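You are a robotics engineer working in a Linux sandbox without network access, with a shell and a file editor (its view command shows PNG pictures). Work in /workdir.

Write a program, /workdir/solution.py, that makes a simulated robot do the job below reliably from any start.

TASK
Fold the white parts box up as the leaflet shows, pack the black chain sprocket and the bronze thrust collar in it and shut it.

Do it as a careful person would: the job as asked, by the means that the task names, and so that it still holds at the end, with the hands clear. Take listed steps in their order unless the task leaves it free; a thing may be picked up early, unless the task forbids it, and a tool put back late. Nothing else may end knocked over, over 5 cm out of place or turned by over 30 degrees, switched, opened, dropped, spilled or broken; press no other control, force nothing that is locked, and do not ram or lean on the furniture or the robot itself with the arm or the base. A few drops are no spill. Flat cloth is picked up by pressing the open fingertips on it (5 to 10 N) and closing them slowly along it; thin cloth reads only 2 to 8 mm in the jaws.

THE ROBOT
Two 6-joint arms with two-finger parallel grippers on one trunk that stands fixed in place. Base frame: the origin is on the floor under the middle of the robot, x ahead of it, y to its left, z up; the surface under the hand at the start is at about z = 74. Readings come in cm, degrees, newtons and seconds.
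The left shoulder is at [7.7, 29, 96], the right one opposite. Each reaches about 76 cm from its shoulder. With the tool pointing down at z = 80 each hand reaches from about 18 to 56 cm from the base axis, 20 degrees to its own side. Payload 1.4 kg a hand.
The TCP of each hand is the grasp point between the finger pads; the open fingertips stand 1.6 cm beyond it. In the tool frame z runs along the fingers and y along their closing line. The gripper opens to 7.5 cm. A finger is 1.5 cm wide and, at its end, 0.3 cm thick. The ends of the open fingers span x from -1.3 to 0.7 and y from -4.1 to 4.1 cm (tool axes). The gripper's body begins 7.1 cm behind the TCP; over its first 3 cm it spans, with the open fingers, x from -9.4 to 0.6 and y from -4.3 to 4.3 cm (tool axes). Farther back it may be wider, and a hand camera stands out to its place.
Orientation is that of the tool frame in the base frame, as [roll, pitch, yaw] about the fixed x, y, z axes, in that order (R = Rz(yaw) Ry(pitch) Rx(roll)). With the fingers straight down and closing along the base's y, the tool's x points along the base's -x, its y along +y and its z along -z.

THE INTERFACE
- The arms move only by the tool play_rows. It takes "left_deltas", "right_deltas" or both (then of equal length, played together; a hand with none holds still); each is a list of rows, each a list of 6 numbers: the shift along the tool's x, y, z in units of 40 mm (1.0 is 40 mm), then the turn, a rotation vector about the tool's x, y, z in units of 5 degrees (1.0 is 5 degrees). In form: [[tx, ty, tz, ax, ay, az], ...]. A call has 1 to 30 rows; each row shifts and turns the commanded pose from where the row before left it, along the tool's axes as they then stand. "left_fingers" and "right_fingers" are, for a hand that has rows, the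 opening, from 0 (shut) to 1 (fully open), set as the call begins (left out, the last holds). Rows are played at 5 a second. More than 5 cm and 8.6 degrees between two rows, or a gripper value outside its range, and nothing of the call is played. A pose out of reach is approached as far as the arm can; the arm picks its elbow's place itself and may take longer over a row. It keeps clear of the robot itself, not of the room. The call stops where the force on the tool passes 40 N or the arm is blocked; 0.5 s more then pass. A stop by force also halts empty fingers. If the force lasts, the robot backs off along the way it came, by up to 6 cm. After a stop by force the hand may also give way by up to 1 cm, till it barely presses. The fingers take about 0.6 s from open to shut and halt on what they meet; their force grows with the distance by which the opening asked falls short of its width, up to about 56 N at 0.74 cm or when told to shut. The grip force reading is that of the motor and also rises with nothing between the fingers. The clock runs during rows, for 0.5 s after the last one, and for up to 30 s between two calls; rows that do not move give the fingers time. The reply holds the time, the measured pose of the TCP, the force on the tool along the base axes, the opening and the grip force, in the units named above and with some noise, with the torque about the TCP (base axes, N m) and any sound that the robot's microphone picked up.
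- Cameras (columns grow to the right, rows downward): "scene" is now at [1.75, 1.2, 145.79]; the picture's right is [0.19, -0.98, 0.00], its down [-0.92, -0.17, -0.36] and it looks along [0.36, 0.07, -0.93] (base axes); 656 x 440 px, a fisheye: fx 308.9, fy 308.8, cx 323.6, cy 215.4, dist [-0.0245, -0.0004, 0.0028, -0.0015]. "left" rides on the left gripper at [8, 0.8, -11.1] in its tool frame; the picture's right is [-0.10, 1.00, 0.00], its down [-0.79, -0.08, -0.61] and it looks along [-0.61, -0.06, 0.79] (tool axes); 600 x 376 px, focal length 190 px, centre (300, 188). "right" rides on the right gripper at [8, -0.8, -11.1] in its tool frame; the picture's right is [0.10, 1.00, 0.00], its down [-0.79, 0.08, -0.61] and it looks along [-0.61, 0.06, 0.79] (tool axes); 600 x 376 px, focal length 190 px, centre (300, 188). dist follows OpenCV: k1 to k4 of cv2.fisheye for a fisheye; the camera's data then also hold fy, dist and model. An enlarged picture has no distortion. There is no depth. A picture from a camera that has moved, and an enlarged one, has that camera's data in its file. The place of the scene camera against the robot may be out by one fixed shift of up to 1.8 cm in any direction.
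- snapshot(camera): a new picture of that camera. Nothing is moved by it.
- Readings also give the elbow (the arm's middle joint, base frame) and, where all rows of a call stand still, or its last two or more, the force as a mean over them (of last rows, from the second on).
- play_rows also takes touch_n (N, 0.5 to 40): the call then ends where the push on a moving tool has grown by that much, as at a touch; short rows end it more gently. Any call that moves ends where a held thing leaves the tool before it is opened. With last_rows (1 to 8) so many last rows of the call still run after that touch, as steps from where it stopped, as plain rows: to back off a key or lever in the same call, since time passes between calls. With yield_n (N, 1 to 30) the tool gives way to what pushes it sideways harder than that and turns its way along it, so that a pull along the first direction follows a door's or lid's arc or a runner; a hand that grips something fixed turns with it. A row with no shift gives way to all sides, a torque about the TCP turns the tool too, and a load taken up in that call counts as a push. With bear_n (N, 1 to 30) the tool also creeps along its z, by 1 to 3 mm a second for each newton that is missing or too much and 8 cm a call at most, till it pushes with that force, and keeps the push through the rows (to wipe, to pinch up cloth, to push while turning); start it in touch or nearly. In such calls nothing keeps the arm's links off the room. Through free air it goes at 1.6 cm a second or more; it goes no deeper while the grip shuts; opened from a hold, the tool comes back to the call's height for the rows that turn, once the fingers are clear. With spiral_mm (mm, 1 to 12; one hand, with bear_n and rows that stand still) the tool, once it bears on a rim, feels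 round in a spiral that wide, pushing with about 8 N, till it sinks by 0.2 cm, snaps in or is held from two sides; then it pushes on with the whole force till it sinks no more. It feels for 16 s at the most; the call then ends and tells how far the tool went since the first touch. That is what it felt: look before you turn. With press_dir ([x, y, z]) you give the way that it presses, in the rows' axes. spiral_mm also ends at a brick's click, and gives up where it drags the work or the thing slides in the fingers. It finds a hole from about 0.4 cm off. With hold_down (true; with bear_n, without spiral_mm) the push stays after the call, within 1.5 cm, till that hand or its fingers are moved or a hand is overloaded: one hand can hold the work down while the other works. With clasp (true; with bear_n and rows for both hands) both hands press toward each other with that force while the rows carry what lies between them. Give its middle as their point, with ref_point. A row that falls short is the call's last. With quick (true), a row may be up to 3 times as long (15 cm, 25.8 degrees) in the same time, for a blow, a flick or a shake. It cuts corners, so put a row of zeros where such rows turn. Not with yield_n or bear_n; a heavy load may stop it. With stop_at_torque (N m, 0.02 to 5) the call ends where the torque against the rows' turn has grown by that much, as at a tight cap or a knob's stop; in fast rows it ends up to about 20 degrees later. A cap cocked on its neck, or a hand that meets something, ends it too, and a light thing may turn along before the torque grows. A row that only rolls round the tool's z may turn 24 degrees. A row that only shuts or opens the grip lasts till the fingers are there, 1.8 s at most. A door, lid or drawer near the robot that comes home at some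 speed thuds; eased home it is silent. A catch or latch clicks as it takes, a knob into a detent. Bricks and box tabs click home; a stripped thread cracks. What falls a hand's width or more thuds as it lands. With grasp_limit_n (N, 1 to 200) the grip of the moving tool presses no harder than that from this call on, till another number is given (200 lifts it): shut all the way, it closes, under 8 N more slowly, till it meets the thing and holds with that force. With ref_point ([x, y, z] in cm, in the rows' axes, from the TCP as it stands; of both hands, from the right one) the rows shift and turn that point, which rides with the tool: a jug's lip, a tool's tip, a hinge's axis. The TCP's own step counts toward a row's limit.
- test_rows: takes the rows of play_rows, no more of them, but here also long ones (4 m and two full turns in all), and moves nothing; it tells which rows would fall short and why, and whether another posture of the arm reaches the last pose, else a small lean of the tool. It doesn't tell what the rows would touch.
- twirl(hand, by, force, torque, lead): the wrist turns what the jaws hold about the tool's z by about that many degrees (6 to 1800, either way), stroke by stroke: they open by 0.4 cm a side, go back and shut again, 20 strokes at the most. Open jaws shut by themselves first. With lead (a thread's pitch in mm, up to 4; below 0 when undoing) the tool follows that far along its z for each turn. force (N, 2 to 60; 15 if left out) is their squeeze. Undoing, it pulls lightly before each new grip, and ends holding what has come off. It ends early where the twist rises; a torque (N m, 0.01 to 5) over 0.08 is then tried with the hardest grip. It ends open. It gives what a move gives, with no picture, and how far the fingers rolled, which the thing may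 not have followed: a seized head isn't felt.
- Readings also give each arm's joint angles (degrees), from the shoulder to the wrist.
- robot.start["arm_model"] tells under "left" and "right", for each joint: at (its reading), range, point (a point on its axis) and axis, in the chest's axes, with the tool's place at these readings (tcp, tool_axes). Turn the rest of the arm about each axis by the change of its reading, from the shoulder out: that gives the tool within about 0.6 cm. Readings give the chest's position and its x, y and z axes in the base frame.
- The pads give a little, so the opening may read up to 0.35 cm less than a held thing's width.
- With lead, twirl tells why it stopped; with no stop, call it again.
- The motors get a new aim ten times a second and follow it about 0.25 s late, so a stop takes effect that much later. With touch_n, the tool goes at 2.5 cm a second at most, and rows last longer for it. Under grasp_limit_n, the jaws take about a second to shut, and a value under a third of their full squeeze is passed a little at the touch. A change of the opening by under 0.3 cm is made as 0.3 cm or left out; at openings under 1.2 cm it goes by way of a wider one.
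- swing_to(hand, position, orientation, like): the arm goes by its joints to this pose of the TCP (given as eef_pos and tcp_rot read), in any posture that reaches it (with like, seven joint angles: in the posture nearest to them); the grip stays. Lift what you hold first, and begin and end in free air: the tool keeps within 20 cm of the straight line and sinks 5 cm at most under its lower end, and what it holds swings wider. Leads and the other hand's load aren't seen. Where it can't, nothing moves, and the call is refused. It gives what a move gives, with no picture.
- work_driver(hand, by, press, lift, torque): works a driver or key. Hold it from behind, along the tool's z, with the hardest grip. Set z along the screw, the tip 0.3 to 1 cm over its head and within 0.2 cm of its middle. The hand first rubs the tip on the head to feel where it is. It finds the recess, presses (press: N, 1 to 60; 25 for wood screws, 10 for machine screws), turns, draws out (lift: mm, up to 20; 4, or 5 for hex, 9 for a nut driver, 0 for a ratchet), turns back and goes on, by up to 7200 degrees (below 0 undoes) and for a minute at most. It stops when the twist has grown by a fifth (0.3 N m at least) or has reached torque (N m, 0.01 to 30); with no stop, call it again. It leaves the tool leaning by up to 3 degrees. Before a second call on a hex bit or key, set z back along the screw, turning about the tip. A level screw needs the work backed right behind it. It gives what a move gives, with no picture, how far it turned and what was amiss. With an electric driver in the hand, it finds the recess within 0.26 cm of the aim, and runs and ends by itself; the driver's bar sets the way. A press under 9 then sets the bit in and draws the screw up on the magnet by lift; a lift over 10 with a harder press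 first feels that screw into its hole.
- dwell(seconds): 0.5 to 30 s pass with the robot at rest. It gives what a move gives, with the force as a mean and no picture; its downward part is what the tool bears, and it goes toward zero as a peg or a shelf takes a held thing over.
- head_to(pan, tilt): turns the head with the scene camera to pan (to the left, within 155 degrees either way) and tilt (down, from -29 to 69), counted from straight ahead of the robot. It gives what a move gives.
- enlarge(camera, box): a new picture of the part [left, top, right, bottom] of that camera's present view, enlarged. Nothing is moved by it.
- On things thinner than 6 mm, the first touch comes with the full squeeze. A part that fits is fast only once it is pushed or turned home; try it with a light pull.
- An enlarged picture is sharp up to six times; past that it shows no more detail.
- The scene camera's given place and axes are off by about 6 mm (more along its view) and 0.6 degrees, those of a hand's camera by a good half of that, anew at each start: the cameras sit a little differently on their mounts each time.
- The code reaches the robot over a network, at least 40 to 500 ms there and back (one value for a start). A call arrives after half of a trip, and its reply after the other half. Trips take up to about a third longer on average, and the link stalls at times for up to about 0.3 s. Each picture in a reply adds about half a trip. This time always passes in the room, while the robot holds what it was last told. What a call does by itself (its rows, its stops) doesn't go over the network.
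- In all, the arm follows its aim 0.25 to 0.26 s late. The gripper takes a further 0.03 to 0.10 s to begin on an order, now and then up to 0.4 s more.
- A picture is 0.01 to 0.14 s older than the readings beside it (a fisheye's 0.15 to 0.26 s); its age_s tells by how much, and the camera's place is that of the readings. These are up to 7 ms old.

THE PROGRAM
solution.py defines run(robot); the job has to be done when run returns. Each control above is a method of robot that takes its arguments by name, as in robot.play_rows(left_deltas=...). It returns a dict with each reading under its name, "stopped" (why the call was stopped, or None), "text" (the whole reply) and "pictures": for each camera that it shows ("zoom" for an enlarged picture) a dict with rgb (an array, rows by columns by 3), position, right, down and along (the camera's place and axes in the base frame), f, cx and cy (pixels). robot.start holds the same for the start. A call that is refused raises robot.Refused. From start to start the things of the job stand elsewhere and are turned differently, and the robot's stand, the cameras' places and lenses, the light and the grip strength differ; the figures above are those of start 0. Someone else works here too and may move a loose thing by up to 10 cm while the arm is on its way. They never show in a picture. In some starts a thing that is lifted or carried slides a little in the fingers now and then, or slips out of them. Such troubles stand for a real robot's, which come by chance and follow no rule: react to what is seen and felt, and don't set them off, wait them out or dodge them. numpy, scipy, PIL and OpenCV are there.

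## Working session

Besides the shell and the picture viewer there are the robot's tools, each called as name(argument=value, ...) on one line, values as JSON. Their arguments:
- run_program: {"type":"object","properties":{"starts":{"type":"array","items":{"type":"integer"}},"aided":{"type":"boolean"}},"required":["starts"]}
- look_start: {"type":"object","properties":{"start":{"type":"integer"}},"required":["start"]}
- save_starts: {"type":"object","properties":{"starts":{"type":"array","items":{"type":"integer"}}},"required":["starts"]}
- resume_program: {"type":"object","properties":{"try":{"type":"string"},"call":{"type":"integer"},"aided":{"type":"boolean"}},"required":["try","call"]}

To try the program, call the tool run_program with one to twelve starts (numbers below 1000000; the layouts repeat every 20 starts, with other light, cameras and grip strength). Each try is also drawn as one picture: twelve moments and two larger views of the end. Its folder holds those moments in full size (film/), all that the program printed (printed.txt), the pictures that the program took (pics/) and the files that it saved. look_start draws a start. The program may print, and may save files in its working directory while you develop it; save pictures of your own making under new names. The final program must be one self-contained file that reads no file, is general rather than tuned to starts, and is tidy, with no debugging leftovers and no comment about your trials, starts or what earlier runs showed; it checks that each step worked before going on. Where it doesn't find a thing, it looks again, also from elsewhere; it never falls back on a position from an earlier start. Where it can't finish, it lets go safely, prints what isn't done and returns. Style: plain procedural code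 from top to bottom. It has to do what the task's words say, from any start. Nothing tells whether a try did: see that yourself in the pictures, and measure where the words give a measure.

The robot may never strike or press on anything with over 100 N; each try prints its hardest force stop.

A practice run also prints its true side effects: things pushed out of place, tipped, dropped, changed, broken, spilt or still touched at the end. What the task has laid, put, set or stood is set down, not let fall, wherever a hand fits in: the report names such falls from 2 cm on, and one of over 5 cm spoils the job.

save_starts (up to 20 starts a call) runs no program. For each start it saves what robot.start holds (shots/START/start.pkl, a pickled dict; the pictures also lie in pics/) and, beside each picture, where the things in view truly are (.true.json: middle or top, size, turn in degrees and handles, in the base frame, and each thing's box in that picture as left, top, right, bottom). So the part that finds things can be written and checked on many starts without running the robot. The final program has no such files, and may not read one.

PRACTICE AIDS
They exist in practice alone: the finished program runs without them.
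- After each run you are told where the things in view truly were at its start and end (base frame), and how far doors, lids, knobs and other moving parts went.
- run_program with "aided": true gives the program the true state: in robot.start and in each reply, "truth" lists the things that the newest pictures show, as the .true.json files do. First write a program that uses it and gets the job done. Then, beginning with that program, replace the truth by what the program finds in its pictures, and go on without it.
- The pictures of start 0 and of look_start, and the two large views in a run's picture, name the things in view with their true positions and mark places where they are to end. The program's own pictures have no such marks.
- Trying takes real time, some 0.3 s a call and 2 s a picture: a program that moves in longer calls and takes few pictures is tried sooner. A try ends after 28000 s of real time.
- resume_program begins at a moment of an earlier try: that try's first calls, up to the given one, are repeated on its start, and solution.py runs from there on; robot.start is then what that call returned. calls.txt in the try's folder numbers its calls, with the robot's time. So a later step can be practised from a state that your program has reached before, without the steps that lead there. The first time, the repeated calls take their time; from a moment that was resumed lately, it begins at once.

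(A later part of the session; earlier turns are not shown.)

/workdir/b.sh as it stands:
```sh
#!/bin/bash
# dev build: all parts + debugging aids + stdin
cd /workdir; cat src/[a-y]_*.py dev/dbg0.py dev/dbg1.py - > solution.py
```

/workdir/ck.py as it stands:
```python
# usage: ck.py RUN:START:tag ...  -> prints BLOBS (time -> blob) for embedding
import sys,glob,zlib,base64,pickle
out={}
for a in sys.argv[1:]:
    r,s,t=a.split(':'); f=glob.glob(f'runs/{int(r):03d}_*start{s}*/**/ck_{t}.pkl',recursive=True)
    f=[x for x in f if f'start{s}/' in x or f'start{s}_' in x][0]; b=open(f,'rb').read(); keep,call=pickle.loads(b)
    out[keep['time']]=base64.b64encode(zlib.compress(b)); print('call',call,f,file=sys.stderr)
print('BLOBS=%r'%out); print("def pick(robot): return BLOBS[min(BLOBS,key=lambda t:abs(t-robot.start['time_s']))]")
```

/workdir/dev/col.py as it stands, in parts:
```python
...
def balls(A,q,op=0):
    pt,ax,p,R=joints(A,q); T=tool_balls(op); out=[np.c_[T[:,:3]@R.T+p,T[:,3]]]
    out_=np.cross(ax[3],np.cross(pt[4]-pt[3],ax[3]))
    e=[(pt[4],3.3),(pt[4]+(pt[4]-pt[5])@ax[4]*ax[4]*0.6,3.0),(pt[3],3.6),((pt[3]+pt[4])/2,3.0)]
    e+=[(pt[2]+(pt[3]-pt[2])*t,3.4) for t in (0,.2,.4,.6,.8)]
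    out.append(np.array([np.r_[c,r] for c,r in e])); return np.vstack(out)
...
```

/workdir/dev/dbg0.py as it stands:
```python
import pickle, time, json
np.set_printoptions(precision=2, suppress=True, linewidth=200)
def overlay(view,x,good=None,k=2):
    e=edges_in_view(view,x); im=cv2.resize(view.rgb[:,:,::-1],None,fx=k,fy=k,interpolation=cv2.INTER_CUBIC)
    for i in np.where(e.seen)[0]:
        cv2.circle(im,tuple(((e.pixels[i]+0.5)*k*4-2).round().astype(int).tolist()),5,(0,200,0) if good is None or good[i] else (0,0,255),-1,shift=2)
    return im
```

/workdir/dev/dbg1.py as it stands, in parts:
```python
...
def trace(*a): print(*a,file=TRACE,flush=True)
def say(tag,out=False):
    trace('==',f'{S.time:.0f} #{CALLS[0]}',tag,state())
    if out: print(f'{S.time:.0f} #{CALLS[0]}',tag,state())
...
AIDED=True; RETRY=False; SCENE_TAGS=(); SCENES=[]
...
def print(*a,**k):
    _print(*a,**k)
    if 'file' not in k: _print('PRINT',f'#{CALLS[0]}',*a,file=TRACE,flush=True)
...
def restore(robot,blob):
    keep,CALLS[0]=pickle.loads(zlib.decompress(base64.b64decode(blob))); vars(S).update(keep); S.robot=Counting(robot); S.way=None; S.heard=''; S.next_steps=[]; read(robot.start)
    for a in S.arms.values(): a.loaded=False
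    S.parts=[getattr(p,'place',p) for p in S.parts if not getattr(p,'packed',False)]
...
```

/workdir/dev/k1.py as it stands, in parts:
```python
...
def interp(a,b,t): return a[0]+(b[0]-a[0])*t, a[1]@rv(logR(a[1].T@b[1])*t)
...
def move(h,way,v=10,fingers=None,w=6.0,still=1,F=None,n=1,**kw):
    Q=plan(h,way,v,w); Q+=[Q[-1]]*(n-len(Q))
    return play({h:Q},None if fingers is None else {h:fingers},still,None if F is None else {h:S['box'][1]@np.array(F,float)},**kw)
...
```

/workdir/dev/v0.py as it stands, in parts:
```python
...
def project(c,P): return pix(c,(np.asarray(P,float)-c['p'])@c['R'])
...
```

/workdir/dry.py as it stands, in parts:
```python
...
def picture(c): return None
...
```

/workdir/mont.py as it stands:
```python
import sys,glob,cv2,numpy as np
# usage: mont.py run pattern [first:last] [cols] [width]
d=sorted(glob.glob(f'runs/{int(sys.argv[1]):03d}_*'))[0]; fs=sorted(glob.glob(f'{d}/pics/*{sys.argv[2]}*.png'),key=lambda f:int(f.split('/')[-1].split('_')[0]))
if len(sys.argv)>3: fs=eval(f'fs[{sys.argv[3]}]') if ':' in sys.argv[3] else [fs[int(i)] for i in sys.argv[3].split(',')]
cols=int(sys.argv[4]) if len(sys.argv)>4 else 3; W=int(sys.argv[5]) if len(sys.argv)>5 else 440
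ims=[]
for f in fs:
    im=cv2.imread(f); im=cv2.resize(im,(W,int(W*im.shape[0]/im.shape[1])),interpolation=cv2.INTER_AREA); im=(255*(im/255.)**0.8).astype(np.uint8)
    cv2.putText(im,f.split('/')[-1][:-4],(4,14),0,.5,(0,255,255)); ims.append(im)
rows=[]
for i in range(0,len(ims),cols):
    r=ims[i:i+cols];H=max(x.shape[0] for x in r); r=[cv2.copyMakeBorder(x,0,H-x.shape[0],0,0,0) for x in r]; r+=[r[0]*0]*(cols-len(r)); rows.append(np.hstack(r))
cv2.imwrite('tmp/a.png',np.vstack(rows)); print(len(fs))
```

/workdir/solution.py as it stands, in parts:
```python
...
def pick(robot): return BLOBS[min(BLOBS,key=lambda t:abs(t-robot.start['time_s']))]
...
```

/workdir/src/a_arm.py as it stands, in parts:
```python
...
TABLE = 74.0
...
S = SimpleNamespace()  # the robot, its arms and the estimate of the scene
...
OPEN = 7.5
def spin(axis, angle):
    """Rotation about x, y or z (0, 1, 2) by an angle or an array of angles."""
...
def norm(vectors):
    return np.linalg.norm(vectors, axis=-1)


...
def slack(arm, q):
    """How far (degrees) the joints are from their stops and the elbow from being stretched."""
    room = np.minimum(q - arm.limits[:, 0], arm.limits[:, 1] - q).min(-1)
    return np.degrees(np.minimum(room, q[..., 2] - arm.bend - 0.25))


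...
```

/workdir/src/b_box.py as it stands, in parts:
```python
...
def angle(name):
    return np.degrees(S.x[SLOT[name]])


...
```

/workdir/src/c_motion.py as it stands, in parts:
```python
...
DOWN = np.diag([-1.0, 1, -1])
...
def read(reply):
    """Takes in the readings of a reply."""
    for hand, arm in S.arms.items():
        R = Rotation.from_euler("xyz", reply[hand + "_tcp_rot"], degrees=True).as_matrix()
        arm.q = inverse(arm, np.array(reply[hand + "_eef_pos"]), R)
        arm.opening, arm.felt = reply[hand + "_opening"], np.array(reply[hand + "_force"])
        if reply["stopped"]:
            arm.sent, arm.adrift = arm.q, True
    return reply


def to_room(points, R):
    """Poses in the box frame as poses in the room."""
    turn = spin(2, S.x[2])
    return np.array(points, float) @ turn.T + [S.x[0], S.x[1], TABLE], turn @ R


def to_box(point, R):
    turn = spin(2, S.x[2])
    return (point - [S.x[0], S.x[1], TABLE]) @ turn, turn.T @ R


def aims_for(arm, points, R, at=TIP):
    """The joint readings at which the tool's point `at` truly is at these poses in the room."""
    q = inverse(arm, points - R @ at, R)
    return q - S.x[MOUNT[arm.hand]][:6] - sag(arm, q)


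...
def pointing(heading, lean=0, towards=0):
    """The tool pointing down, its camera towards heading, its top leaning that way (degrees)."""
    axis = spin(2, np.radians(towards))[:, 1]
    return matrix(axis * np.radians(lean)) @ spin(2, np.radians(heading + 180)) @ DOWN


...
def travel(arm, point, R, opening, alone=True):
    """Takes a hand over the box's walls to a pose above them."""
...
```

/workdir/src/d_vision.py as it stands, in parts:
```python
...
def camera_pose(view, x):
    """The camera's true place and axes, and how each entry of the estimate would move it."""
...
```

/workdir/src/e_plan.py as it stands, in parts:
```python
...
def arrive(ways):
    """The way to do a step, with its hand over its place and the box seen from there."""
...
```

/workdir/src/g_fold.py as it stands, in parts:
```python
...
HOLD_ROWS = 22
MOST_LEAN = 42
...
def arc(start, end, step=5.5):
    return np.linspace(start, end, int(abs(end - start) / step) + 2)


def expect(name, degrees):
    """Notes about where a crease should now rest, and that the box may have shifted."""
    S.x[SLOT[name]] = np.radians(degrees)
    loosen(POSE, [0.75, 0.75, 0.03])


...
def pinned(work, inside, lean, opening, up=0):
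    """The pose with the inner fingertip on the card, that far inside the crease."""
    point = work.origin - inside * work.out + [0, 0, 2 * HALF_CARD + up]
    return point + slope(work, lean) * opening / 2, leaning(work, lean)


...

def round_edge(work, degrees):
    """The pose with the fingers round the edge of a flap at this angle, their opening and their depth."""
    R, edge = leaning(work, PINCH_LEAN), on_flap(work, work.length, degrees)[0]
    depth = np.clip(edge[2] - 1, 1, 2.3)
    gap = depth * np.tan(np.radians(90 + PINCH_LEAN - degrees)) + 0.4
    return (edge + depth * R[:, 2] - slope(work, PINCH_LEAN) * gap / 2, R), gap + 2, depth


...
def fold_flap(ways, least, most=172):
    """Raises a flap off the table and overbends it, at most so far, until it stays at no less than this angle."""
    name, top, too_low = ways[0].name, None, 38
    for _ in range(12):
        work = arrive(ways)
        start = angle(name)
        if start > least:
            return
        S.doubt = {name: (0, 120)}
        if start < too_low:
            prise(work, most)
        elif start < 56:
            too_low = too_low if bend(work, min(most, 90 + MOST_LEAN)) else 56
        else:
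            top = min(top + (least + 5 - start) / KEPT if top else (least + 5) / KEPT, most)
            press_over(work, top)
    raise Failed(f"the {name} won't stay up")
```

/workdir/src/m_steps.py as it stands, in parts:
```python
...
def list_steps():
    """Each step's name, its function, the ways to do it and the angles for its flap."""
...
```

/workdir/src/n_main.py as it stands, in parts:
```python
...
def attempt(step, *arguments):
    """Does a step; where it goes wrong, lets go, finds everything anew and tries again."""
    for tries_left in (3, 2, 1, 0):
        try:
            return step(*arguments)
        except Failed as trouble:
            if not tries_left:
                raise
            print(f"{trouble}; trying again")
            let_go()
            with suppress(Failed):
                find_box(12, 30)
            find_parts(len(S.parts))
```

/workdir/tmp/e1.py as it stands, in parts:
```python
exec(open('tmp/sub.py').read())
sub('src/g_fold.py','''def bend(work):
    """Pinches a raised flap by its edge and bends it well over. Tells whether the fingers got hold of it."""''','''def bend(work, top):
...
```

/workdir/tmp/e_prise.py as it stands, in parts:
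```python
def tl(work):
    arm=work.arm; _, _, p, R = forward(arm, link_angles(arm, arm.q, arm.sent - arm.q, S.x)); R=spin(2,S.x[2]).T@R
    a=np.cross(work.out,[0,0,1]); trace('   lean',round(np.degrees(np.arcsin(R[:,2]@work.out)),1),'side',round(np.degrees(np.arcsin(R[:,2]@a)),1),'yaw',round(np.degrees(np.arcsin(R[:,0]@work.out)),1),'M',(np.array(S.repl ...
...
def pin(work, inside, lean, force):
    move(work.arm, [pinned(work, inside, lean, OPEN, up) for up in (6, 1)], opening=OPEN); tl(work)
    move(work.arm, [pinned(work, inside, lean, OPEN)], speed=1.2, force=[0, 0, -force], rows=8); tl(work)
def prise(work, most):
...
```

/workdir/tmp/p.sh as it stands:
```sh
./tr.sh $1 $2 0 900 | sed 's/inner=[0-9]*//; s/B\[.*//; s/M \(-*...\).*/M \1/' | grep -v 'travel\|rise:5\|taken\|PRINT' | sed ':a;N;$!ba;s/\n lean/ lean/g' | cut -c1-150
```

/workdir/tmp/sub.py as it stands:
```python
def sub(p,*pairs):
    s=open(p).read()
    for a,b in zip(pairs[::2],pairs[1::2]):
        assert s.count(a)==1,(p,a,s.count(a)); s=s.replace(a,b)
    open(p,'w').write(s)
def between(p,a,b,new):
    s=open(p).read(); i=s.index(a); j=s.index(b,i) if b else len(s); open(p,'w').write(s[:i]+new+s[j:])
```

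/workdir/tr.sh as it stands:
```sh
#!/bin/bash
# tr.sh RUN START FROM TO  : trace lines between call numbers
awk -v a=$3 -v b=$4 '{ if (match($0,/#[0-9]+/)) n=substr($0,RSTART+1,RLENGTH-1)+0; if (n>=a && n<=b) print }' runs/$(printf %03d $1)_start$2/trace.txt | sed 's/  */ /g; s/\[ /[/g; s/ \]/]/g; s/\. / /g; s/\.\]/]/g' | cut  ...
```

```bash
cd /workdir; bash tmp/p.sh 69 1
```

```text
 look 0 #87 l ok=True 129/0.97 dpose [-0.7 1.2] 1.3 {} 0.1s  
#88 pin:1 l [9.9 0 1.1] d [-0 0.2 0.3] F [-0 -0 2] op 7.50 g 0   lean -2.5 side 0.3 yaw 0.5 M -0.0
#89 pin:2 l [9.9 0 0.1] d [-0.9 0.5 -0.6] F [-2 0 27] op 7.45 g 0   lean -4.3 side -0.6 yaw 0.4 M 0.8
#90 prise:8 l [9.7 0 0.1] d [-0.3 0.4 -0.4] F [7 -1 21] op 6.71 g 10   lean -2.9 side -0.6 yaw 0.2 M -0.8
#91 prise:11 l [9.7 0 0.8] d [-0.7 0.5 -0.4] F [7 -1 21] op 6.65 g 6  s+=14  lean 7.5 side -1.0 yaw 0.5 M -0.9
#92 prise:12 l [9.6 0 1] d [-0.7 0.5 -0.4] F [7 -1 22] op 6.60 g 13  s+=19  lean 11.4 side -1.1 yaw 0.7 M -0.8
#93 prise:16 l [9.4 0 1.5] d [-1.2 0.5 -0.6] F [3 -0 19] op 5.06 g 0  s+=9  lean 19.6 side -1.3 yaw 0.9 M -0.3
#94 prise:16 l [9.1 0 1.9] d [-1.3 0.6 -0.8] F [4 -0 18] op 4.66 g 0  s+=9  lean 28.6 side -0.9 yaw 1.0 M -0.3
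#95 prise:19 l [9.9 0 1.9] d [-0.2 0.5 0.1] F [-5 1 8] op 7.44 g 0  s+=9 
#96 prise:20 l [10.2 0 5.3] d [0.4 -0.1 0.2] F [-4 -0 1] op 7.46 g 0  s+=9 
 look 1 #99 l ok=True 123/0.99 dpose [-0.7 1.2] 1.7 {} 0.4s  s+=9 
#100 pin:1 l [-10 0 1] d [-0.2 0.3 -0.1] F [-1 0 2] op 7.46 g 0  s+=9  lean -4.2 side 0.3 yaw -0.5 M 0.0
#101 pin:2 l [-10 0 -0] d [-1.4 0.7 -0.2] F [-7 5 36] op 7.42 g 0  s+=9  lean -2.7 side 1.5 yaw -0.3 M -1.2
#102 prise:8 l [-9.7 0 -0] d [-1.3 0.7 -0.1] F [-10 1 31] op 7.03 g 14  s+=9  lean -2.2 side 1.6 yaw -0.2 M -1.9
#103 prise:11 l [-9.6 0 0.8] d [0.1 0.7 -0.1] F [-3 2 23] op 4.70 g 0  s+=9  lean 9.5 side 1.3 yaw 0.4 M -0.4
#104 prise:12 l [-9.4 0 1.1] d [0 0.7 -0.2] F [-3 1 22] op 4.69 g 0  s+=9  lean 13.5 side 1.4 yaw 0.7 M -0.4
#105 prise:16 l [-9.8 0 1.4] d [0.5 0.7 -0.2] F [-3 0 22] op 4.66 g 0  s+=9  lean 20.8 side 1.4 yaw 0.9 M -0.3
#106 prise:19 l [-10.8 0 1.3] d [0.1 0.7 0.2] F [2 2 5] op 7.44 g 0  s+=9 
#107 prise:20 l [-10.8 0 5.3] d [0.3 0.6 -0] F [0 2 -2] op 7.46 g 0  s+=9 
== 192 #107 end  s+=9 
```

```bash
cd /workdir; python3 - <<'EOF'
import sys; sys.path.insert(0,'tmp')
from sub import *
between('tmp/e_prise.py',"def prise(",None,"""def prise(work, most):
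    arm, start = work.arm, angle(work.name)
    reach = work.length * np.cos(np.radians(start))
    away = to_room(work.origin, DOWN)[0][:2] - arm.base[:2]
    far = (spin(2, S.x[2]) @ work.out)[:2] @ away / norm(away)
    inside, lean, push, squeeze = OPEN - 0.55 - reach, np.interp(start, [0, 15], [-5 + 2.5 * far, -1]), 23 + 4 * far, 10
    pin(work, inside, lean, push)
    narrowest = work.length-1
    move(arm, [pinned(work, inside, lean, OPEN - 0.55)], rows=4, opening=narrowest, grasp_limit_n=squeeze); tl(work)
    push += np.clip(25 - arm.felt[2], -5, 5)
    for x in (3, 9, 14, 19, 25, 33, 42):
        gap = max(arm.opening, work.length + 0.3)
        inside = gap - reach
        squeeze += np.clip((12 if x < 5 else 15) - S.grip[arm.hand], 0, 8)
        move(arm, [pinned(work, inside, x, gap - x / 60)], turn_speed=12, force=[0,0,-push+x/10], opening=narrowest, grasp_limit_n=squeeze); tl(work); trace(' lean squeeze',round(squeeze))
        if arm.opening<narrowest+0.3 and S.grip[arm.hand]<3: break
    else: move(arm, [pinned(work, inside, x, gap - x/60)], force=[0, 0, -14], rows=HOLD_ROWS)
    move(arm, [pinned(work, inside, x-6, OPEN)], opening=OPEN, force=[0, 0, -4], rows=3)
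    move(arm, [pinned(work, inside, 15, OPEN, 4)], force=[0, 0, 0])
    expect(work.name, 25)
def run(robot):
    global AIDED; AIDED=False
    restore(robot,pick(robot))
    for k in (1,2):
        with suppress(Failed): w=arrive(list_steps()[k][2]); S.doubt={w.name:(0,120)}; prise(w,172)
    say('end',True)
""")
EOF
(python3 ck.py 49:1:1 49:11:1 49:12:1; cat tmp/e_prise.py) | ./b.sh
```

```text
call 85 runs/049_start1/ck_1.pkl
call 87 runs/049_start11/ck_1.pkl
call 76 runs/049_start12/ck_1.pkl
```

resume_program(try="049_start1", call=85, aided=true)

```text
start 1: the program ran to its end; ended at 193 s after 22 calls; force stops 0; side effects: none; picture: runs/070_start1/film.png
truly, at the start (base frame, cm): white parts box middle [43.1, 10.2, 74.1], turned 0.0 degrees; black chain sprocket middle [53.2, -16.7, 74.8], turned -79.0 degrees; white parts box inside top [43.1, 10.4, 74.3], turned 0.0 degrees; bronze thrust collar middle [38.2, -13.8, 74.8], turned 54.0 degrees; white parts box left lid wing middle [33.9, 30.9, 74.1], turned to 0.0 degrees (shut 90.0, open 0.0); white parts box lid flap middle [43.3, 40.0, 74.1], turned to 0.0 degrees (shut 90.0, open 0.0); white parts box lid middle [43.2, 30.5, 74.1], turned to 0.0 degrees (shut 90.0, open 0.0); white parts box left back ear middle [32.8, 20.5, 74.1], turned to 0.0 degrees (shut 90.0, open 0.0); white parts box back wall middle [43.2, 20.6, 74.1], turned to -0.0 degrees (shut 90.0, open 0.0); white parts box right lid wing middle [52.5, 30.8, 74.1], turned to 0.0 degrees (shut 90.0, open 0.0); white parts box left side middle [32.7, 10.3, 74.1], turned to -0.0 degrees (shut 90.0, open 0.0); white parts box right back ear middle [53.6, 20.4, 74.1], turned to 0.0 degrees (shut 90.0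, open 0.0)
truly, at the end (base frame, cm): white parts box middle [38.2, 20.6, 74.2], turned -2.0 degrees; black chain sprocket middle [49.5, -33.1, 74.8], turned -98.0 degrees; white parts box inside top [38.2, 20.8, 74.3], turned -2.0 degrees; bronze thrust collar middle [39.3, -33.7, 74.8], turned 26.0 degrees; white parts box left side middle [27.8, 21.0, 74.2], turned to 0.0 degrees (shut 90.0, open 0.0); white parts box left back ear middle [28.2, 31.2, 74.2], turned to 0.0 degrees (shut 90.0, open 0.0); white parts box left front ear middle [27.4, 10.7, 74.2], turned to 0.1 degrees (shut 90.0, open 0.0); white parts box back wall middle [38.6, 31.0, 74.2], turned to 0.0 degrees (shut 90.0, open 0.0); white parts box front wall middle [37.8, 10.2, 74.2], turned to 0.0 degrees (shut 90.0, open 0.0); white parts box wall top middle [37.7, 7.1, 74.2], turned to 1.0 degrees (shut 90.0, open 0.0); white parts box inner wall middle [37.6, 4.2, 75.1], turned to 19.2 degrees (shut 90.0, open 0.0); white parts box right side middle [48.6, 20.2, 74.5], turned to 6.9 degrees (shut 90.0, open 0.0); white parts box left lid wing middle [29.7, 41.6, 74.2], turned to 0.0 degrees (shut 90.0, open 0.0); white parts box right back ear middle [48.9, 30.5, 74.5], turned to 0.0 degrees (shut 90.0, open 0.0); white parts box right front ear middle [48.2, 10.0, 74.5], turned to 0.0 degrees (shut 90.0, open 0.0); white parts box lid middle [38.9, 40.9, 74.2], turned to -0.0 degrees (shut 90.0, open 0.0)
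truly, parts that move: white parts box left lid wing turns from 90 (shut) to 0 (open) degrees: 0 at the start, 0 to 0 on the way, 0 at the end; white parts box lid flap turns from 90 (shut) to 0 (open) degrees: 0 at the start, 0 to 0 on the way, 0 at the end; white parts box lid turns from 90 (shut) to 0 (open) degrees: 0 at the start, 0 to 0 on the way, -0 at the end; white parts box left back ear turns from 90 (shut) to 0 (open) degrees: 0 at the start, 0 to 0 on the way, 0 at the end; white parts box back wall turns from 90 (shut) to 0 (open) degrees: -0 at the start, -0 to -0 on the way, 0 at the end; white parts box right lid wing turns from 90 (shut) to 0 (open) degrees: 0 at the start, 0 to 0 on the way, 0 at the end; white parts box left side turns from 90 (shut) to 0 (open) degrees: -0 at the start, -0 to -0 on the way, 0 at the end; white parts box right back ear turns from 90 (shut) to 0 (open) degrees: 0 at the start, 0 to 0.1 on the way, 0 at the end
193 #107 end inner=19 s+=7 B[38.2, 20.6, 74.2],-2,0
```

```bash
cd /workdir; sed -i 's/cut -c1-150/sed "s,side .* M,M," | cut -c1-150/' tmp/p.sh; bash tmp/p.sh 70 1
```

```text
 look 0 #87 l ok=True 129/0.97 dpose [-0.7 1.2] 1.3 {} 0.1s  
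#88 pin:1 l [9.9 0 1.1] d [0 0.3 0.3] F [-0 -0 2] op 7.50 g 0   lean -2.2 M -0.0
#89 pin:2 l [9.9 0 0.1] d [-1.1 0.6 -0.9] F [-4 1 27] op 7.46 g 0   lean -4.7 M 0.9
#90 prise:8 l [9.7 0 0.1] d [-0.3 0.5 -0.5] F [7 -1 22] op 6.71 g 10   lean -3.0 M -0.8
#91 prise:14 l [9.8 0 0.5] d [-0.7 0.5 -0.5] F [7 -1 25] op 6.70 g 8  s+=7  lean 1.8 M -1.0 lean squeeze 12
#92 prise:14 l [9.7 0 0.8] d [-0.8 0.6 -0.5] F [7 -1 25] op 6.62 g 15  s+=14  lean 7.4 M -0.9 lean squeeze 19
#93 prise:14 l [9.6 0 1.1] d [-0.8 0.6 -0.5] F [8 -1 24] op 6.58 g 15  s+=20  lean 11.9 M -0.8 lean squeeze 19
 >> stopped in row 4 (left hand): the arm was blocked (hand on something outside); the commanded pose is now the measured one
#94 prise:14 l [9.5 0 1.3] d [-0.2 0.4 0] F [0 -0 -0] op 5.59 g 0  s+=7  lean 18.6 M 0.0 lean squeeze 19
 >> stopped in row 7 (left hand): the arm was blocked (hand on something outside); the commanded pose is now the measured one
#95 prise:14 l [9.8 0 1.4] d [-1.1 0.5 -0.2] F [-2 1 6] op 4.48 g 0  s+=7  lean 22.5 M -0.2 lean squeeze 27
#96 prise:17 l [10.9 0 1.5] d [-0.7 0.4 -0.2] F [-2 1 13] op 7.46 g 0  s+=7 
#97 prise:18 l [11 0 5.3] d [-0.7 0.4 -1.3] F [0 -0 -3] op 7.49 g 0  s+=7 
 look 1 #101 l ok=True 123/0.99 dpose [-0.6 1.1] 1.5 {} 0.4s  s+=7 
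#102 pin:1 l [-10 0 0.8] d [-0.5 0.2 -0.2] F [0 2 3] op 7.49 g 0  s+=7  lean -6.4 M 0.1
#103 pin:2 l [-10 0 -0.2] d [-1.3 0.6 -0.2] F [-7 2 36] op 7.44 g 0  s+=7  lean -5.3 M -1.3
#104 prise:8 l [-9.7 0 -0.2] d [-1.2 0.6 -0.1] F [-11 2 29] op 6.94 g 7  s+=7  lean -4.8 M -1.4
#105 prise:14 l [-9.7 0 0.5] d [0 0.5 0.1] F [-2 1 17] op 4.60 g 0  s+=7  lean 3.6 M -0.3 lean squeeze 15
#106 prise:17 l [-10 0 0.1] d [-0.9 0.5 0.3] F [-2 3 8] op 7.46 g 0  s+=7 
#107 prise:18 l [-9.9 0 5.3] d [0.6 -0 0.1] F [-3 -1 1] op 7.50 g 0  s+=7 
== 193 #107 end  s+=7 
```

```bash
cd /workdir; python3 - <<'EOF'
import sys; sys.path.insert(0,'tmp')
from sub import *
between('tmp/e_prise.py',"def pin(",None,"""def pin(work, inside, lean, force):
    move(work.arm, [pinned(work, inside, lean, OPEN, up) for up in (6, 1)], opening=OPEN); tl(work)
    move(work.arm, [pinned(work, inside, lean, OPEN, -0.2)], speed=2, force=[0, 0, -3], rows=4); tl(work)
    move(work.arm, [pinned(work, inside, lean, OPEN)], force=[0, 0, -force], rows=6); tl(work)
def Z():
    v=picture('right') if not hasattr(S,'rv') else S.rv; S.rv=v
    q=project(v,*camera_pose(v,S.x)[:2],to_room([10.5,0,1.2],DOWN)[0])
    S.robot.enlarge(camera='right',box=[int(q[0]-55),int(q[1]-25),int(q[0]+55),int(q[1]+25)])
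def prise(work, most):
    arm, start = work.arm, angle(work.name)
    reach = work.length * np.cos(np.radians(start))
    away = to_room(work.origin, DOWN)[0][:2] - arm.base[:2]
    far = (spin(2, S.x[2]) @ work.out)[:2] @ away / norm(away)
    inside, lean, push, squeeze = OPEN - 0.55 - reach, np.interp(start, [0, 15], [-5 + 1.5 * far, -1]), 23 + 4 * far, 10
    r=S.arms['right']; best=None
    for le in range(20,75,5):
        for hd in (90,60,120,270,240,300,0,180):
            for u in (15,18):
                P=(np.array([u,-10,3.]),pointing(hd,le,270)); q=aims_for(r,*to_room(*P)); c,rad=balls(r,q,0)
                cam=P[0]+P[1]@[8,0,-11.1]; ax=P[1]@[-.61,0,.79]; to=np.array([11,0,1])-cam
                if slack(r,q)>4 and (c[:,2]-rad).min()>TABLE+1 and to@ax/norm(to)>0.62 and (to/norm(to))@P[1][:,0]>-0.45 or 0:
                    if best is None or cam[2]<best[0]: best=(cam[2],P,le,hd,cam)
    trace(best[2:]); P=best[1]
    travel(r,P[0]+[0,0,7],P[1],0,alone=False); move(r,[P])
    pin(work, inside, lean, push); Z()
    narrowest = work.length-1
    move(arm, [pinned(work, inside, lean, OPEN - 0.55)], rows=4, opening=narrowest, grasp_limit_n=squeeze); tl(work); Z()
    push += np.clip(25 - arm.felt[2], -5, 5)
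    for x in (3, 9, 14, 19, 25, 33, 42):
        gap = max(arm.opening, work.length + 0.3)
        inside = gap - reach
        squeeze += np.clip(12 - S.grip[arm.hand], 0, 8)
        move(arm, [pinned(work, inside, x, gap - x / 60)], turn_speed=12, force=[0,0,-push+x/10], opening=narrowest, grasp_limit_n=squeeze); tl(work); trace(' lean squeeze',round(squeeze)); Z()
        if S.grip[arm.hand]<3: break
    else: move(arm, [pinned(work, inside, x, gap - x/60)], force=[0, 0, -14], rows=HOLD_ROWS)
    move(arm, [pinned(work, inside, x-6, OPEN)], opening=OPEN, force=[0, 0, -4], rows=3)
    move(arm, [pinned(work, inside, 15, OPEN, 4)], force=[0, 0, 0])
    expect(work.name, 25)
def run(robot):
    global AIDED; AIDED=False
    restore(robot,pick(robot))
    for k in (1,):
        with suppress(Failed): w=arrive(list_steps()[k][2]); S.doubt={w.name:(0,120)}; prise(w,172)
    say('end',True)
""")
EOF
(python3 ck.py 49:1:1 49:11:1 49:12:1; cat tmp/e_prise.py) | ./b.sh
```

```text
call 85 runs/049_start1/ck_1.pkl
call 87 runs/049_start11/ck_1.pkl
call 76 runs/049_start12/ck_1.pkl
```

resume_program(try="049_start1", call=85, aided=true)

```text
start 1: the program ran to its end; ended at 182 s after 21 calls; force stops 0; side effects: none; picture: runs/071_start1/film.png
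truly, at the start (base frame, cm): white parts box middle [43.1, 10.2, 74.1], turned 0.0 degrees; black chain sprocket middle [53.2, -16.7, 74.8], turned -79.0 degrees; white parts box inside top [43.1, 10.4, 74.3], turned 0.0 degrees; bronze thrust collar middle [38.2, -13.8, 74.8], turned 54.0 degrees; white parts box left lid wing middle [33.9, 30.9, 74.1], turned to 0.0 degrees (shut 90.0, open 0.0); white parts box lid flap middle [43.3, 40.0, 74.1], turned to 0.0 degrees (shut 90.0, open 0.0); white parts box lid middle [43.2, 30.5, 74.1], turned to 0.0 degrees (shut 90.0, open 0.0); white parts box left back ear middle [32.8, 20.5, 74.1], turned to 0.0 degrees (shut 90.0, open 0.0); white parts box back wall middle [43.2, 20.6, 74.1], turned to -0.0 degrees (shut 90.0, open 0.0); white parts box right lid wing middle [52.5, 30.8, 74.1], turned to 0.0 degrees (shut 90.0, open 0.0); white parts box left side middle [32.7, 10.3, 74.1], turned to -0.0 degrees (shut 90.0, open 0.0); white parts box right back ear middle [53.6, 20.4, 74.1], turned to 0.0 degrees (shut 90.0, open 0.0)
truly, at the end (base frame, cm): white parts box middle [38.7, 20.6, 74.2], turned -2.0 degrees; white parts box inside top [38.7, 20.8, 74.3], turned -2.0 degrees; white parts box right front ear middle [48.7, 10.0, 74.5], turned to 0.0 degrees (shut 90.0, open 0.0); white parts box right side middle [49.1, 20.3, 74.5], turned to 6.2 degrees (shut 90.0, open 0.0); white parts box right back ear middle [49.3, 30.5, 74.5], turned to 0.0 degrees (shut 90.0, open 0.0); white parts box front wall middle [38.3, 10.2, 74.2], turned to 0.0 degrees (shut 90.0, open 0.0); white parts box wall top middle [38.2, 7.1, 74.2], turned to 1.0 degrees (shut 90.0, open 0.0); white parts box back wall middle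 [39.0, 31.0, 74.2], turned to -0.0 degrees (shut 90.0, open 0.0); white parts box inner wall middle [38.2, 4.2, 75.1], turned to 19.2 degrees (shut 90.0, open 0.0); white parts box right lid wing middle [48.6, 41.0, 74.2], turned to 0.0 degrees (shut 90.0, open 0.0); white parts box left side middle [28.2, 20.9, 74.2], turned to 0.0 degrees (shut 90.0, open 0.0); white parts box lid middle [39.3, 40.9, 74.1], turned to -0.0 degrees (shut 90.0, open 0.0); white parts box left back ear middle [28.6, 31.2, 74.2], turned to 0.0 degrees (shut 90.0, open 0.0); white parts box left front ear middle [27.9, 10.7, 74.2], turned to 0.1 degrees (shut 90.0, open 0.0); box leaflet middle [79.8, 5.1, 87.3], turned -99.0 degrees; white parts box left lid wing middle [30.0, 41.5, 74.2], turned to 0.0 degrees (shut 90.0, open 0.0)
truly, parts that move: white parts box left lid wing turns from 90 (shut) to 0 (open) degrees: 0 at the start, 0 to 0 on the way, 0 at the end; white parts box lid flap turns from 90 (shut) to 0 (open) degrees: 0 at the start, 0 to 0 on the way, 0 at the end; white parts box lid turns from 90 (shut) to 0 (open) degrees: 0 at the start, 0 to 0 on the way, -0 at the end; white parts box left back ear turns from 90 (shut) to 0 (open) degrees: 0 at the start, 0 to 0 on the way, 0 at the end; white parts box back wall turns from 90 (shut) to 0 (open) degrees: -0 at the start, -0 to -0 on the way, -0 at the end; white parts box right lid wing turns from 90 (shut) to 0 (open) degrees: 0 at the start, 0 to 0 on the way, 0 at the end; white parts box left side turns from 90 (shut) to 0 (open) degrees: -0 at the start, -0 to -0 on the way, 0 at the end; white parts box right back ear turns from 90 (shut) to 0 (open) degrees: 0 at the start, 0 to 0 on the way, 0 at the end
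182 #106 end inner=19 s+=6 B[38.7, 20.6, 74.2],-2,0
```

```bash
cd /workdir; bash tmp/p.sh 71 1; python3 mont.py 71 zoom -10: 2 620
```

```text
 look 0 #87 l ok=True 129/0.97 dpose [-0.7 1.2] 1.3 {} 0.1s  
(60, 240, array([11 , -23.08, 2.55]))
#89 prise:15 r [15 -10 3] d [-0.4 0.6 0.7] F [-0 1 2] op 0.00 g 42  
#90 pin:1 l [9.9 0 1.1] d [0 0 0.1] F [0 -1 2] op 7.50 g 0   lean -3.5 M -0.0
#91 pin:2 l [9.9 0 -0.1] d [-0 0.1 0.3] F [1 0 9] op 7.48 g 0   lean -3.7 M 0.2
#92 pin:3 l [9.9 0 0.1] d [-0.4 0.3 -0.3] F [1 -2 20] op 7.48 g 0   lean -4.4 M 0.6
#95 prise:18 l [9.7 0 0.1] d [0.1 0.2 -0.4] F [6 -1 23] op 6.29 g 21   lean -3.3 M -0.6
#97 prise:24 l [10 0 0.5] d [-0.5 0.3 -0.5] F [8 -1 24] op 6.28 g 10  s+=7  lean 2.0 M -0.8 lean squeeze 10
#99 prise:24 l [9.9 0 0.8] d [-0.6 0.2 -0.5] F [8 -1 23] op 6.25 g 8  s+=13  lean 7.4 M -0.8 lean squeeze 12
#101 prise:24 l [9.8 0 1] d [-0.6 0.3 -0.5] F [8 -0 22] op 6.20 g 13  s+=19  lean 12.4 M -0.7 lean squeeze 16
#103 prise:24 l [9.7 0 1.2] d [-1.3 0.3 -0.7] F [5 -1 22] op 4.42 g 0  s+=6  lean 16.6 M -0.4 lean squeeze 16
#105 prise:27 l [10.6 0 1.1] d [0.1 0.3 0] F [-2 0 6] op 7.48 g 0  s+=6 
#106 prise:28 l [10.6 0 5.3] d [-0.3 0.3 -0.2] F [4 0 -1] op 7.50 g 0  s+=6 
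== 182 #106 end  s+=6 
6
```

View /workdir/tmp/a.png

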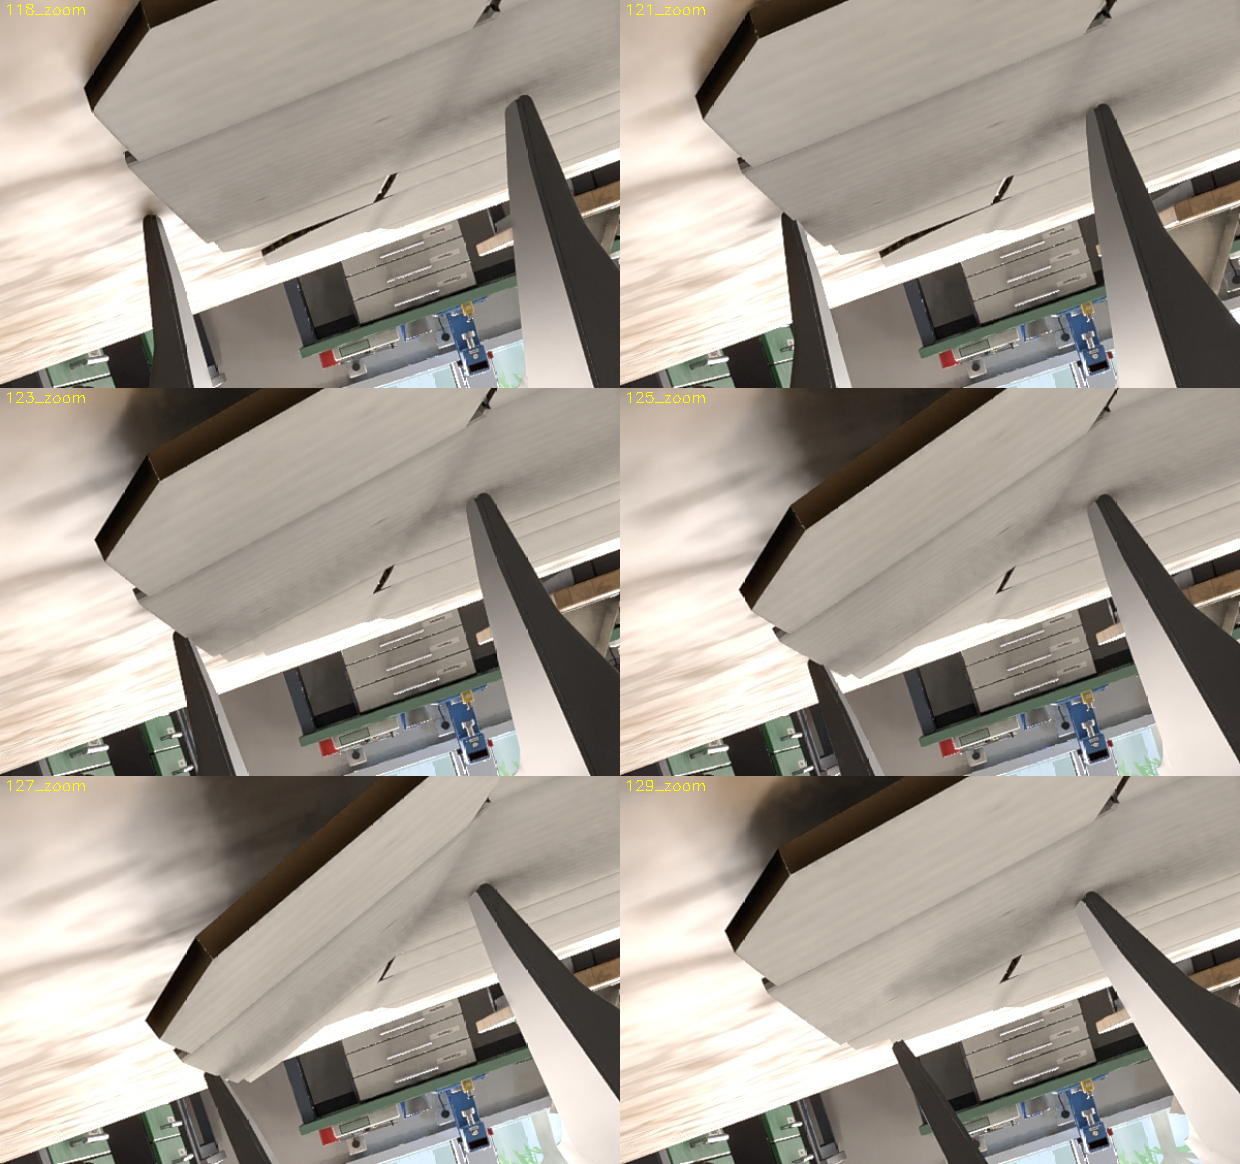

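```bash
cd /workdir; python3 - <<'EOF'
import cv2,numpy as np,glob
fs=[f'runs/071_start1/pics/{n}_zoom.png' for n in (118,121,123,125,127)]
P=[(152,218),(170,217),(180,247),(193,274),(210,299)]
o=[]
for f,(x,y) in zip(fs,P):
    im=cv2.imread(f); k=im.shape[1]/620; x,y=int(x*k),int(y*k); r=int(30*k)
    o.append(cv2.resize(im[y-r:y+r,x-r:x+r][::-1,::-1],(240,240),interpolation=cv2.INTER_CUBIC))
print(im.shape)
cv2.imwrite('tmp/a.png',np.hstack(o))
EOF
```

```text
(376, 600, 3)
```

View /workdir/tmp/a.png

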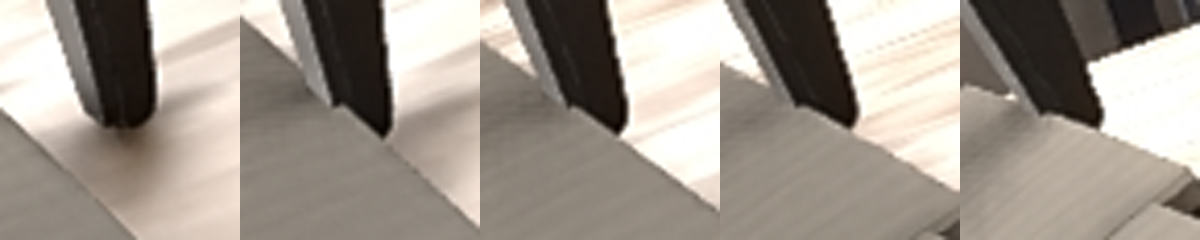

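```bash
cd /workdir; cp -r src src_058; python3 - <<'EOF'
import sys; sys.path.insert(0,'tmp')
from sub import *
between('src/g_fold.py',"def pin(","def round_edge(",'''def pin(work, inside, lean, force):
    """Sets the open fingers across the flap and presses the inner one on the card."""
    move(work.arm, [pinned(work, inside, lean, OPEN, up) for up in (6, 1)], opening=OPEN)
    move(work.arm, [pinned(work, inside, lean, OPEN, -0.3)], speed=2, force=[0, 0, -4], rows=4)
    move(work.arm, [pinned(work, inside, lean, OPEN)], force=[0, 0, -force], rows=6)


def lever(work, reach, push):
    """Leans the tool in small steps, keeping up the squeeze on the edge of a flap that lies almost flat."""
    arm, squeeze = work.arm, 10
    for lean, rows in ((3, 0), (10, HOLD_ROWS + 8), (15, 0), (21, 0), (30, 0), (MOST_LEAN, 0)):
        gap, squeeze = max(arm.opening, work.length + 0.3), min(squeeze + max(12 - arm.grip, 0), 20)
        move(arm, [pinned(work, gap - reach, lean, gap - lean / 60)], turn_speed=11, rows=rows,
             force=[0, 0, lean / 8 - push], opening=work.length - 1, grasp_limit_n=squeeze)
        if arm.grip < 3:
            break
    return gap - reach, lean


def prise(work, most):
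    """Pins the blank with one fingertip and levers a low flap up with the other, at most to this angle."""
    arm, start = work.arm, angle(work.name)
    reach, away = work.length * np.cos(np.radians(start)), work.origin - to_box(arm.base, DOWN)[0]
    inside, lean = OPEN - 0.55 - reach, np.interp(start, [0, 15], [-5.3 + work.out @ away / norm(away), -1])
    pin(work, inside, lean, 24)
    narrowest = np.cos(np.radians([MOST_LEAN, most - MOST_LEAN])) @ [inside, work.length]
    move(arm, [pinned(work, inside, lean, OPEN - 0.55)], rows=4, grasp_limit_n=10,
         opening=work.length - 1 if start < 15 else narrowest)
    push = 24 + np.clip(24 - arm.felt[2], -5, 5)
    if start < 15:
        inside, lean = lever(work, reach, push)
    else:
        gap = max(arm.opening, work.length + 0.5)
        inside, lean = gap - reach, MOST_LEAN
        move(arm, [pinned(work, inside, x, gap - x / 60) for x in arc(4, lean)], turn_speed=20, force=[0, 0, 5 - push])
    if lean == MOST_LEAN:
        move(arm, [pinned(work, inside, lean, inside + reach - 0.7)], force=[0, 0, 10 - push], rows=HOLD_ROWS)
    move(arm, [pinned(work, inside, lean - 6, OPEN)], opening=OPEN, force=[0, 0, -4], rows=3)
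    move(arm, [pinned(work, inside, 15, OPEN, 4)], force=[0, 0, 0])
    expect(work.name, 25)


''')
sub('src/c_motion.py','''        arm.opening, arm.felt = reply[hand + "_opening"], np.array(reply[hand + "_force"])
''','''        arm.opening, arm.grip, arm.felt = (reply[hand + key] for key in ("_opening", "_gripper_force", "_force"))
''')
sub('src/g_fold.py','for _ in range(12):','for _ in range(14):')
sub('src/n_main.py','for tries_left in (3, 2, 1, 0):','for tries_left in reversed(range(6)):')
EOF
cat > tmp/e_prise.py <<'EOF'
def run(robot):
    global AIDED; AIDED=False
    restore(robot,pick(robot))
    for k in (1,2):
        with suppress(Failed): fold_flap(list_steps()[k][2],17)
    say('end',True)
EOF
(python3 ck.py 49:1:1 49:11:1 49:12:1; cat tmp/e_prise.py) | ./b.sh
```

```text
call 85 runs/049_start1/ck_1.pkl
call 87 runs/049_start11/ck_1.pkl
call 76 runs/049_start12/ck_1.pkl
```

resume_program(try="049_start1", call=85, aided=true)

```text
start 1: the program ran to its end; ended at 232 s after 42 calls; force stops 2, the hardest at 40 N; side effects: order box is still touched; picture: runs/072_start1/film.png
truly, at the start (base frame, cm): white parts box middle [43.1, 10.2, 74.1], turned 0.0 degrees; black chain sprocket middle [53.2, -16.7, 74.8], turned -79.0 degrees; white parts box inside top [43.1, 10.4, 74.3], turned 0.0 degrees; bronze thrust collar middle [38.2, -13.8, 74.8], turned 54.0 degrees; white parts box left lid wing middle [33.9, 30.9, 74.1], turned to 0.0 degrees (shut 90.0, open 0.0); white parts box lid flap middle [43.3, 40.0, 74.1], turned to 0.0 degrees (shut 90.0, open 0.0); white parts box lid middle [43.2, 30.5, 74.1], turned to 0.0 degrees (shut 90.0, open 0.0); white parts box left back ear middle [32.8, 20.5,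 74.1], turned to 0.0 degrees (shut 90.0, open 0.0); white parts box back wall middle [43.2, 20.6, 74.1], turned to -0.0 degrees (shut 90.0, open 0.0); white parts box right lid wing middle [52.5, 30.8, 74.1], turned to 0.0 degrees (shut 90.0, open 0.0); white parts box left side middle [32.7, 10.3, 74.1], turned to -0.0 degrees (shut 90.0, open 0.0); white parts box right back ear middle [53.6, 20.4, 74.1], turned to 0.0 degrees (shut 90.0, open 0.0)
truly, at the end (base frame, cm): white parts box middle [37.9, 20.7, 74.1], turned -2.0 degrees; black chain sprocket middle [49.5, -33.1, 74.8], turned -98.0 degrees; white parts box inside top [37.9, 20.8, 74.3], turned -2.0 degrees; bronze thrust collar middle [39.3, -33.7, 74.8], turned 26.0 degrees; white parts box left side middle [27.5, 21.0, 74.2], turned to 0.0 degrees (shut 90.0, open 0.0); white parts box left back ear middle [27.8, 31.2, 74.2], turned to 0.9 degrees (shut 90.0, open 0.0); white parts box left front ear middle [27.2, 10.7, 74.2], turned to 0.5 degrees (shut 90.0, open 0.0); white parts box back wall middle [38.2, 31.1, 74.2], turned to 0.0 degrees (shut 90.0, open 0.0); white parts box front wall middle [37.6, 10.2, 74.2], turned to 0.1 degrees (shut 90.0, open 0.0); white parts box wall top middle [37.5, 7.2, 74.2], turned to 1.0 degrees (shut 90.0, open 0.0); white parts box inner wall middle [37.4, 4.3, 75.1], turned to 19.2 degrees (shut 90.0, open 0.0); white parts box right side middle [48.3, 20.4, 74.7], turned to 12.1 degrees (shut 90.0, open 0.0); white parts box left lid wing middle [29.3, 41.6, 74.2], turned to 0.0 degrees (shut 90.0, open 0.0); white parts box lid middle [38.6, 41.0, 74.2], turned to -0.0 degrees (shut 90.0, open 0.0); white parts box right back ear middle [48.6, 30.6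, 74.7], turned to 0.0 degrees (shut 90.0, open 0.0); white parts box right front ear middle [47.9, 10.1, 74.7], turned to 0.0 degrees (shut 90.0, open 0.0)
truly, parts that move: white parts box left lid wing turns from 90 (shut) to 0 (open) degrees: 0 at the start, 0 to 0 on the way, 0 at the end; white parts box lid flap turns from 90 (shut) to 0 (open) degrees: 0 at the start, 0 to 0 on the way, 0 at the end; white parts box lid turns from 90 (shut) to 0 (open) degrees: 0 at the start, -0.1 to 0 on the way, -0 at the end; white parts box left back ear turns from 90 (shut) to 0 (open) degrees: 0 at the start, 0 to 0.9 on the way, 0.9 at the end; white parts box back wall turns from 90 (shut) to 0 (open) degrees: -0 at the start, -0 to 0.1 on the way, 0 at the end; white parts box right lid wing turns from 90 (shut) to 0 (open) degrees: 0 at the start, 0 to 0 on the way, 0 at the end; white parts box left side turns from 90 (shut) to 0 (open) degrees: -0 at the start, -0 to 0.1 on the way, 0 at the end; white parts box right back ear turns from 90 (shut) to 0 (open) degrees: 0 at the start, 0 to 0 on the way, 0 at the end
232 #127 end inner=19 s+=12 B[37.9, 20.7, 74.1],-2,0
```

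```bash
cd /workdir; bash tmp/p.sh 72 1
```

```text
 look 0 #87 l ok=True 129/0.97 dpose [-0.7 1.2] 1.3 {} 0.1s  
#88 pin:2 l [9.9 0 1] d [-0 0.1 0.3] F [-0 -0 2] op 7.50 g 0  
#89 pin:3 l [9.9 0 -0.3] d [-0.3 0.2 0.5] F [-6 1 8] op 7.48 g 0  
#90 pin:4 l [9.9 0 0] d [-0.5 0.3 -0] F [-3 -1 17] op 7.48 g 0  
#91 prise:7 l [9.7 0 0] d [0.5 0.2 -0.2] F [4 -1 19] op 5.86 g 9  
#92 lever:5 l [10.2 0 0.4] d [-0.4 0.3 -0.5] F [6 -1 23] op 5.83 g 15  s+=7 
#93 lever:5 l [10.1 0 0.8] d [-0.5 0.3 -0.4] F [6 -1 22] op 5.78 g 13  s+=14 
#94 lever:5 l [10 0 1] d [-0.6 0.3 -0.4] F [8 -1 21] op 5.76 g 12  s+=19 
 >> stopped in row 4 (left hand): the arm was blocked (hand on something outside); the commanded pose is now the measured one
#95 lever:5 l [9.9 0 1.3] d [-0 0.2 0.1] F [-0 -1 -0] op 5.38 g 0  s+=6 
#96 prise:18 l [11 0 1.3] d [-0.3 0.3 -0.1] F [-3 -1 8] op 7.45 g 0  s+=6 
#97 prise:19 l [11 0 5.3] d [-0.7 0.1 -0.8] F [-2 -0 -3] op 7.48 g 0  s+=6 
== 180 #97 prise s+ l 172  s+=6 
 look 1 #101 l ok=True 131/0.98 dpose [-0.8 1.1] 1.5 {'s+': -3.1} 0.4s  s+=6 
#102 pin:2 l [9.9 0 1.1] d [-0 0.1 0.2] F [0 1 2] op 7.48 g 0  s+=6 
#103 pin:3 l [9.9 0 -0.2] d [-0.2 0.1 0.4] F [-2 0 9] op 7.46 g 0  s+=6 
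#104 pin:4 l [9.9 0 0.1] d [-0.4 0.2 -0.1] F [0 -2 16] op 7.46 g 0  s+=6 
#105 prise:7 l [9.7 0 0.1] d [0 0.4 -0.3] F [6 -1 19] op 6.50 g 12  s+=6 
#106 lever:5 l [9.9 0 0.5] d [-0.5 0.3 -0.4] F [7 0 24] op 6.46 g 9  s+=14 
#107 lever:5 l [9.8 0 0.8] d [-0.6 0.2 -0.4] F [7 0 23] op 6.38 g 14  s+=22 
#108 lever:5 l [9.7 0 1.1] d [-0.7 0.3 -0.4] F [7 -0 22] op 6.34 g 11  s+=28 
 >> stopped in row 4 (left hand): the force on the tool passed its limit at 40 N (the readings are from after the stop); the commanded pose is now the
#109 lever:5 l [9.5 0.2 1.5] d [0 0 0] F [0 0 3] op 5.81 g 1 STOP  s+=29 
 look 2 #113 l ok=True 121/0.99 dpose [-0.5 1.1] 1.7 {} 0.4s  s+=12 
#114 pin:2 l [-10 0 0.9] d [-0.4 0.3 -0.2] F [1 1 2] op 7.46 g 0  s+=12 
#115 pin:3 l [-10 0 -0.4] d [-0.7 0.4 0.4] F [-7 5 29] op 7.42 g 0  s+=12 
#116 pin:4 l [-10 0 -0.1] d [-0.8 0.5 0.2] F [-4 1 19] op 7.46 g 0  s+=12 
#117 prise:7 l [-9.7 0 -0.1] d [-1.1 0.5 -0.1] F [-9 1 30] op 6.89 g 11  s+=12 
#118 lever:5 l [-9.7 0 0.5] d [0 0.5 0.1] F [-5 0 20] op 5.05 g 0  s+=12 
#119 prise:18 l [-10 0 0.1] d [-0.7 0.4 0.3] F [-1 3 11] op 7.46 g 0  s+=12 
#120 prise:19 l [-9.9 0 5.3] d [0.4 -0.1 0] F [-3 -1 -0] op 7.50 g 0  s+=12 
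== 221 #120 prise s- l 172  s+=12 
 look 3 #122 l ok=True 120/0.99 dpose [-0.7 1.1] 1.7 {} 0.4s  s+=12 
#123 pin:2 l [-10 0 0.9] d [-0.4 0.2 -0.2] F [-1 0 3] op 7.50 g 0  s+=12 
#124 pin:3 l [-10 0 -0.4] d [-0.6 0.2 0.5] F [-5 4 22] op 7.46 g 0  s+=12 
#125 pin:4 l [-10 0 -0.1] d [-0.8 0.3 0.2] F [-2 -0 19] op 7.49 g 0  s+=12 
#126 prise:7 l [-9.7 0 -0] d [-0.9 0.4 -0.1] F [-9 -0 27] op 6.65 g 21  s+=12 
 >> stopped in row 5 (left hand): the force on the tool passed its limit at 40 N (the readings are from after the stop); the commanded pose is now the
#127 lever:5 l [-10 0.3 0.5] d [0 0 0] F [2 1 7] op 6.10 g 0 STOP  s+=12 
== 232 #127 end  s+=12 
```

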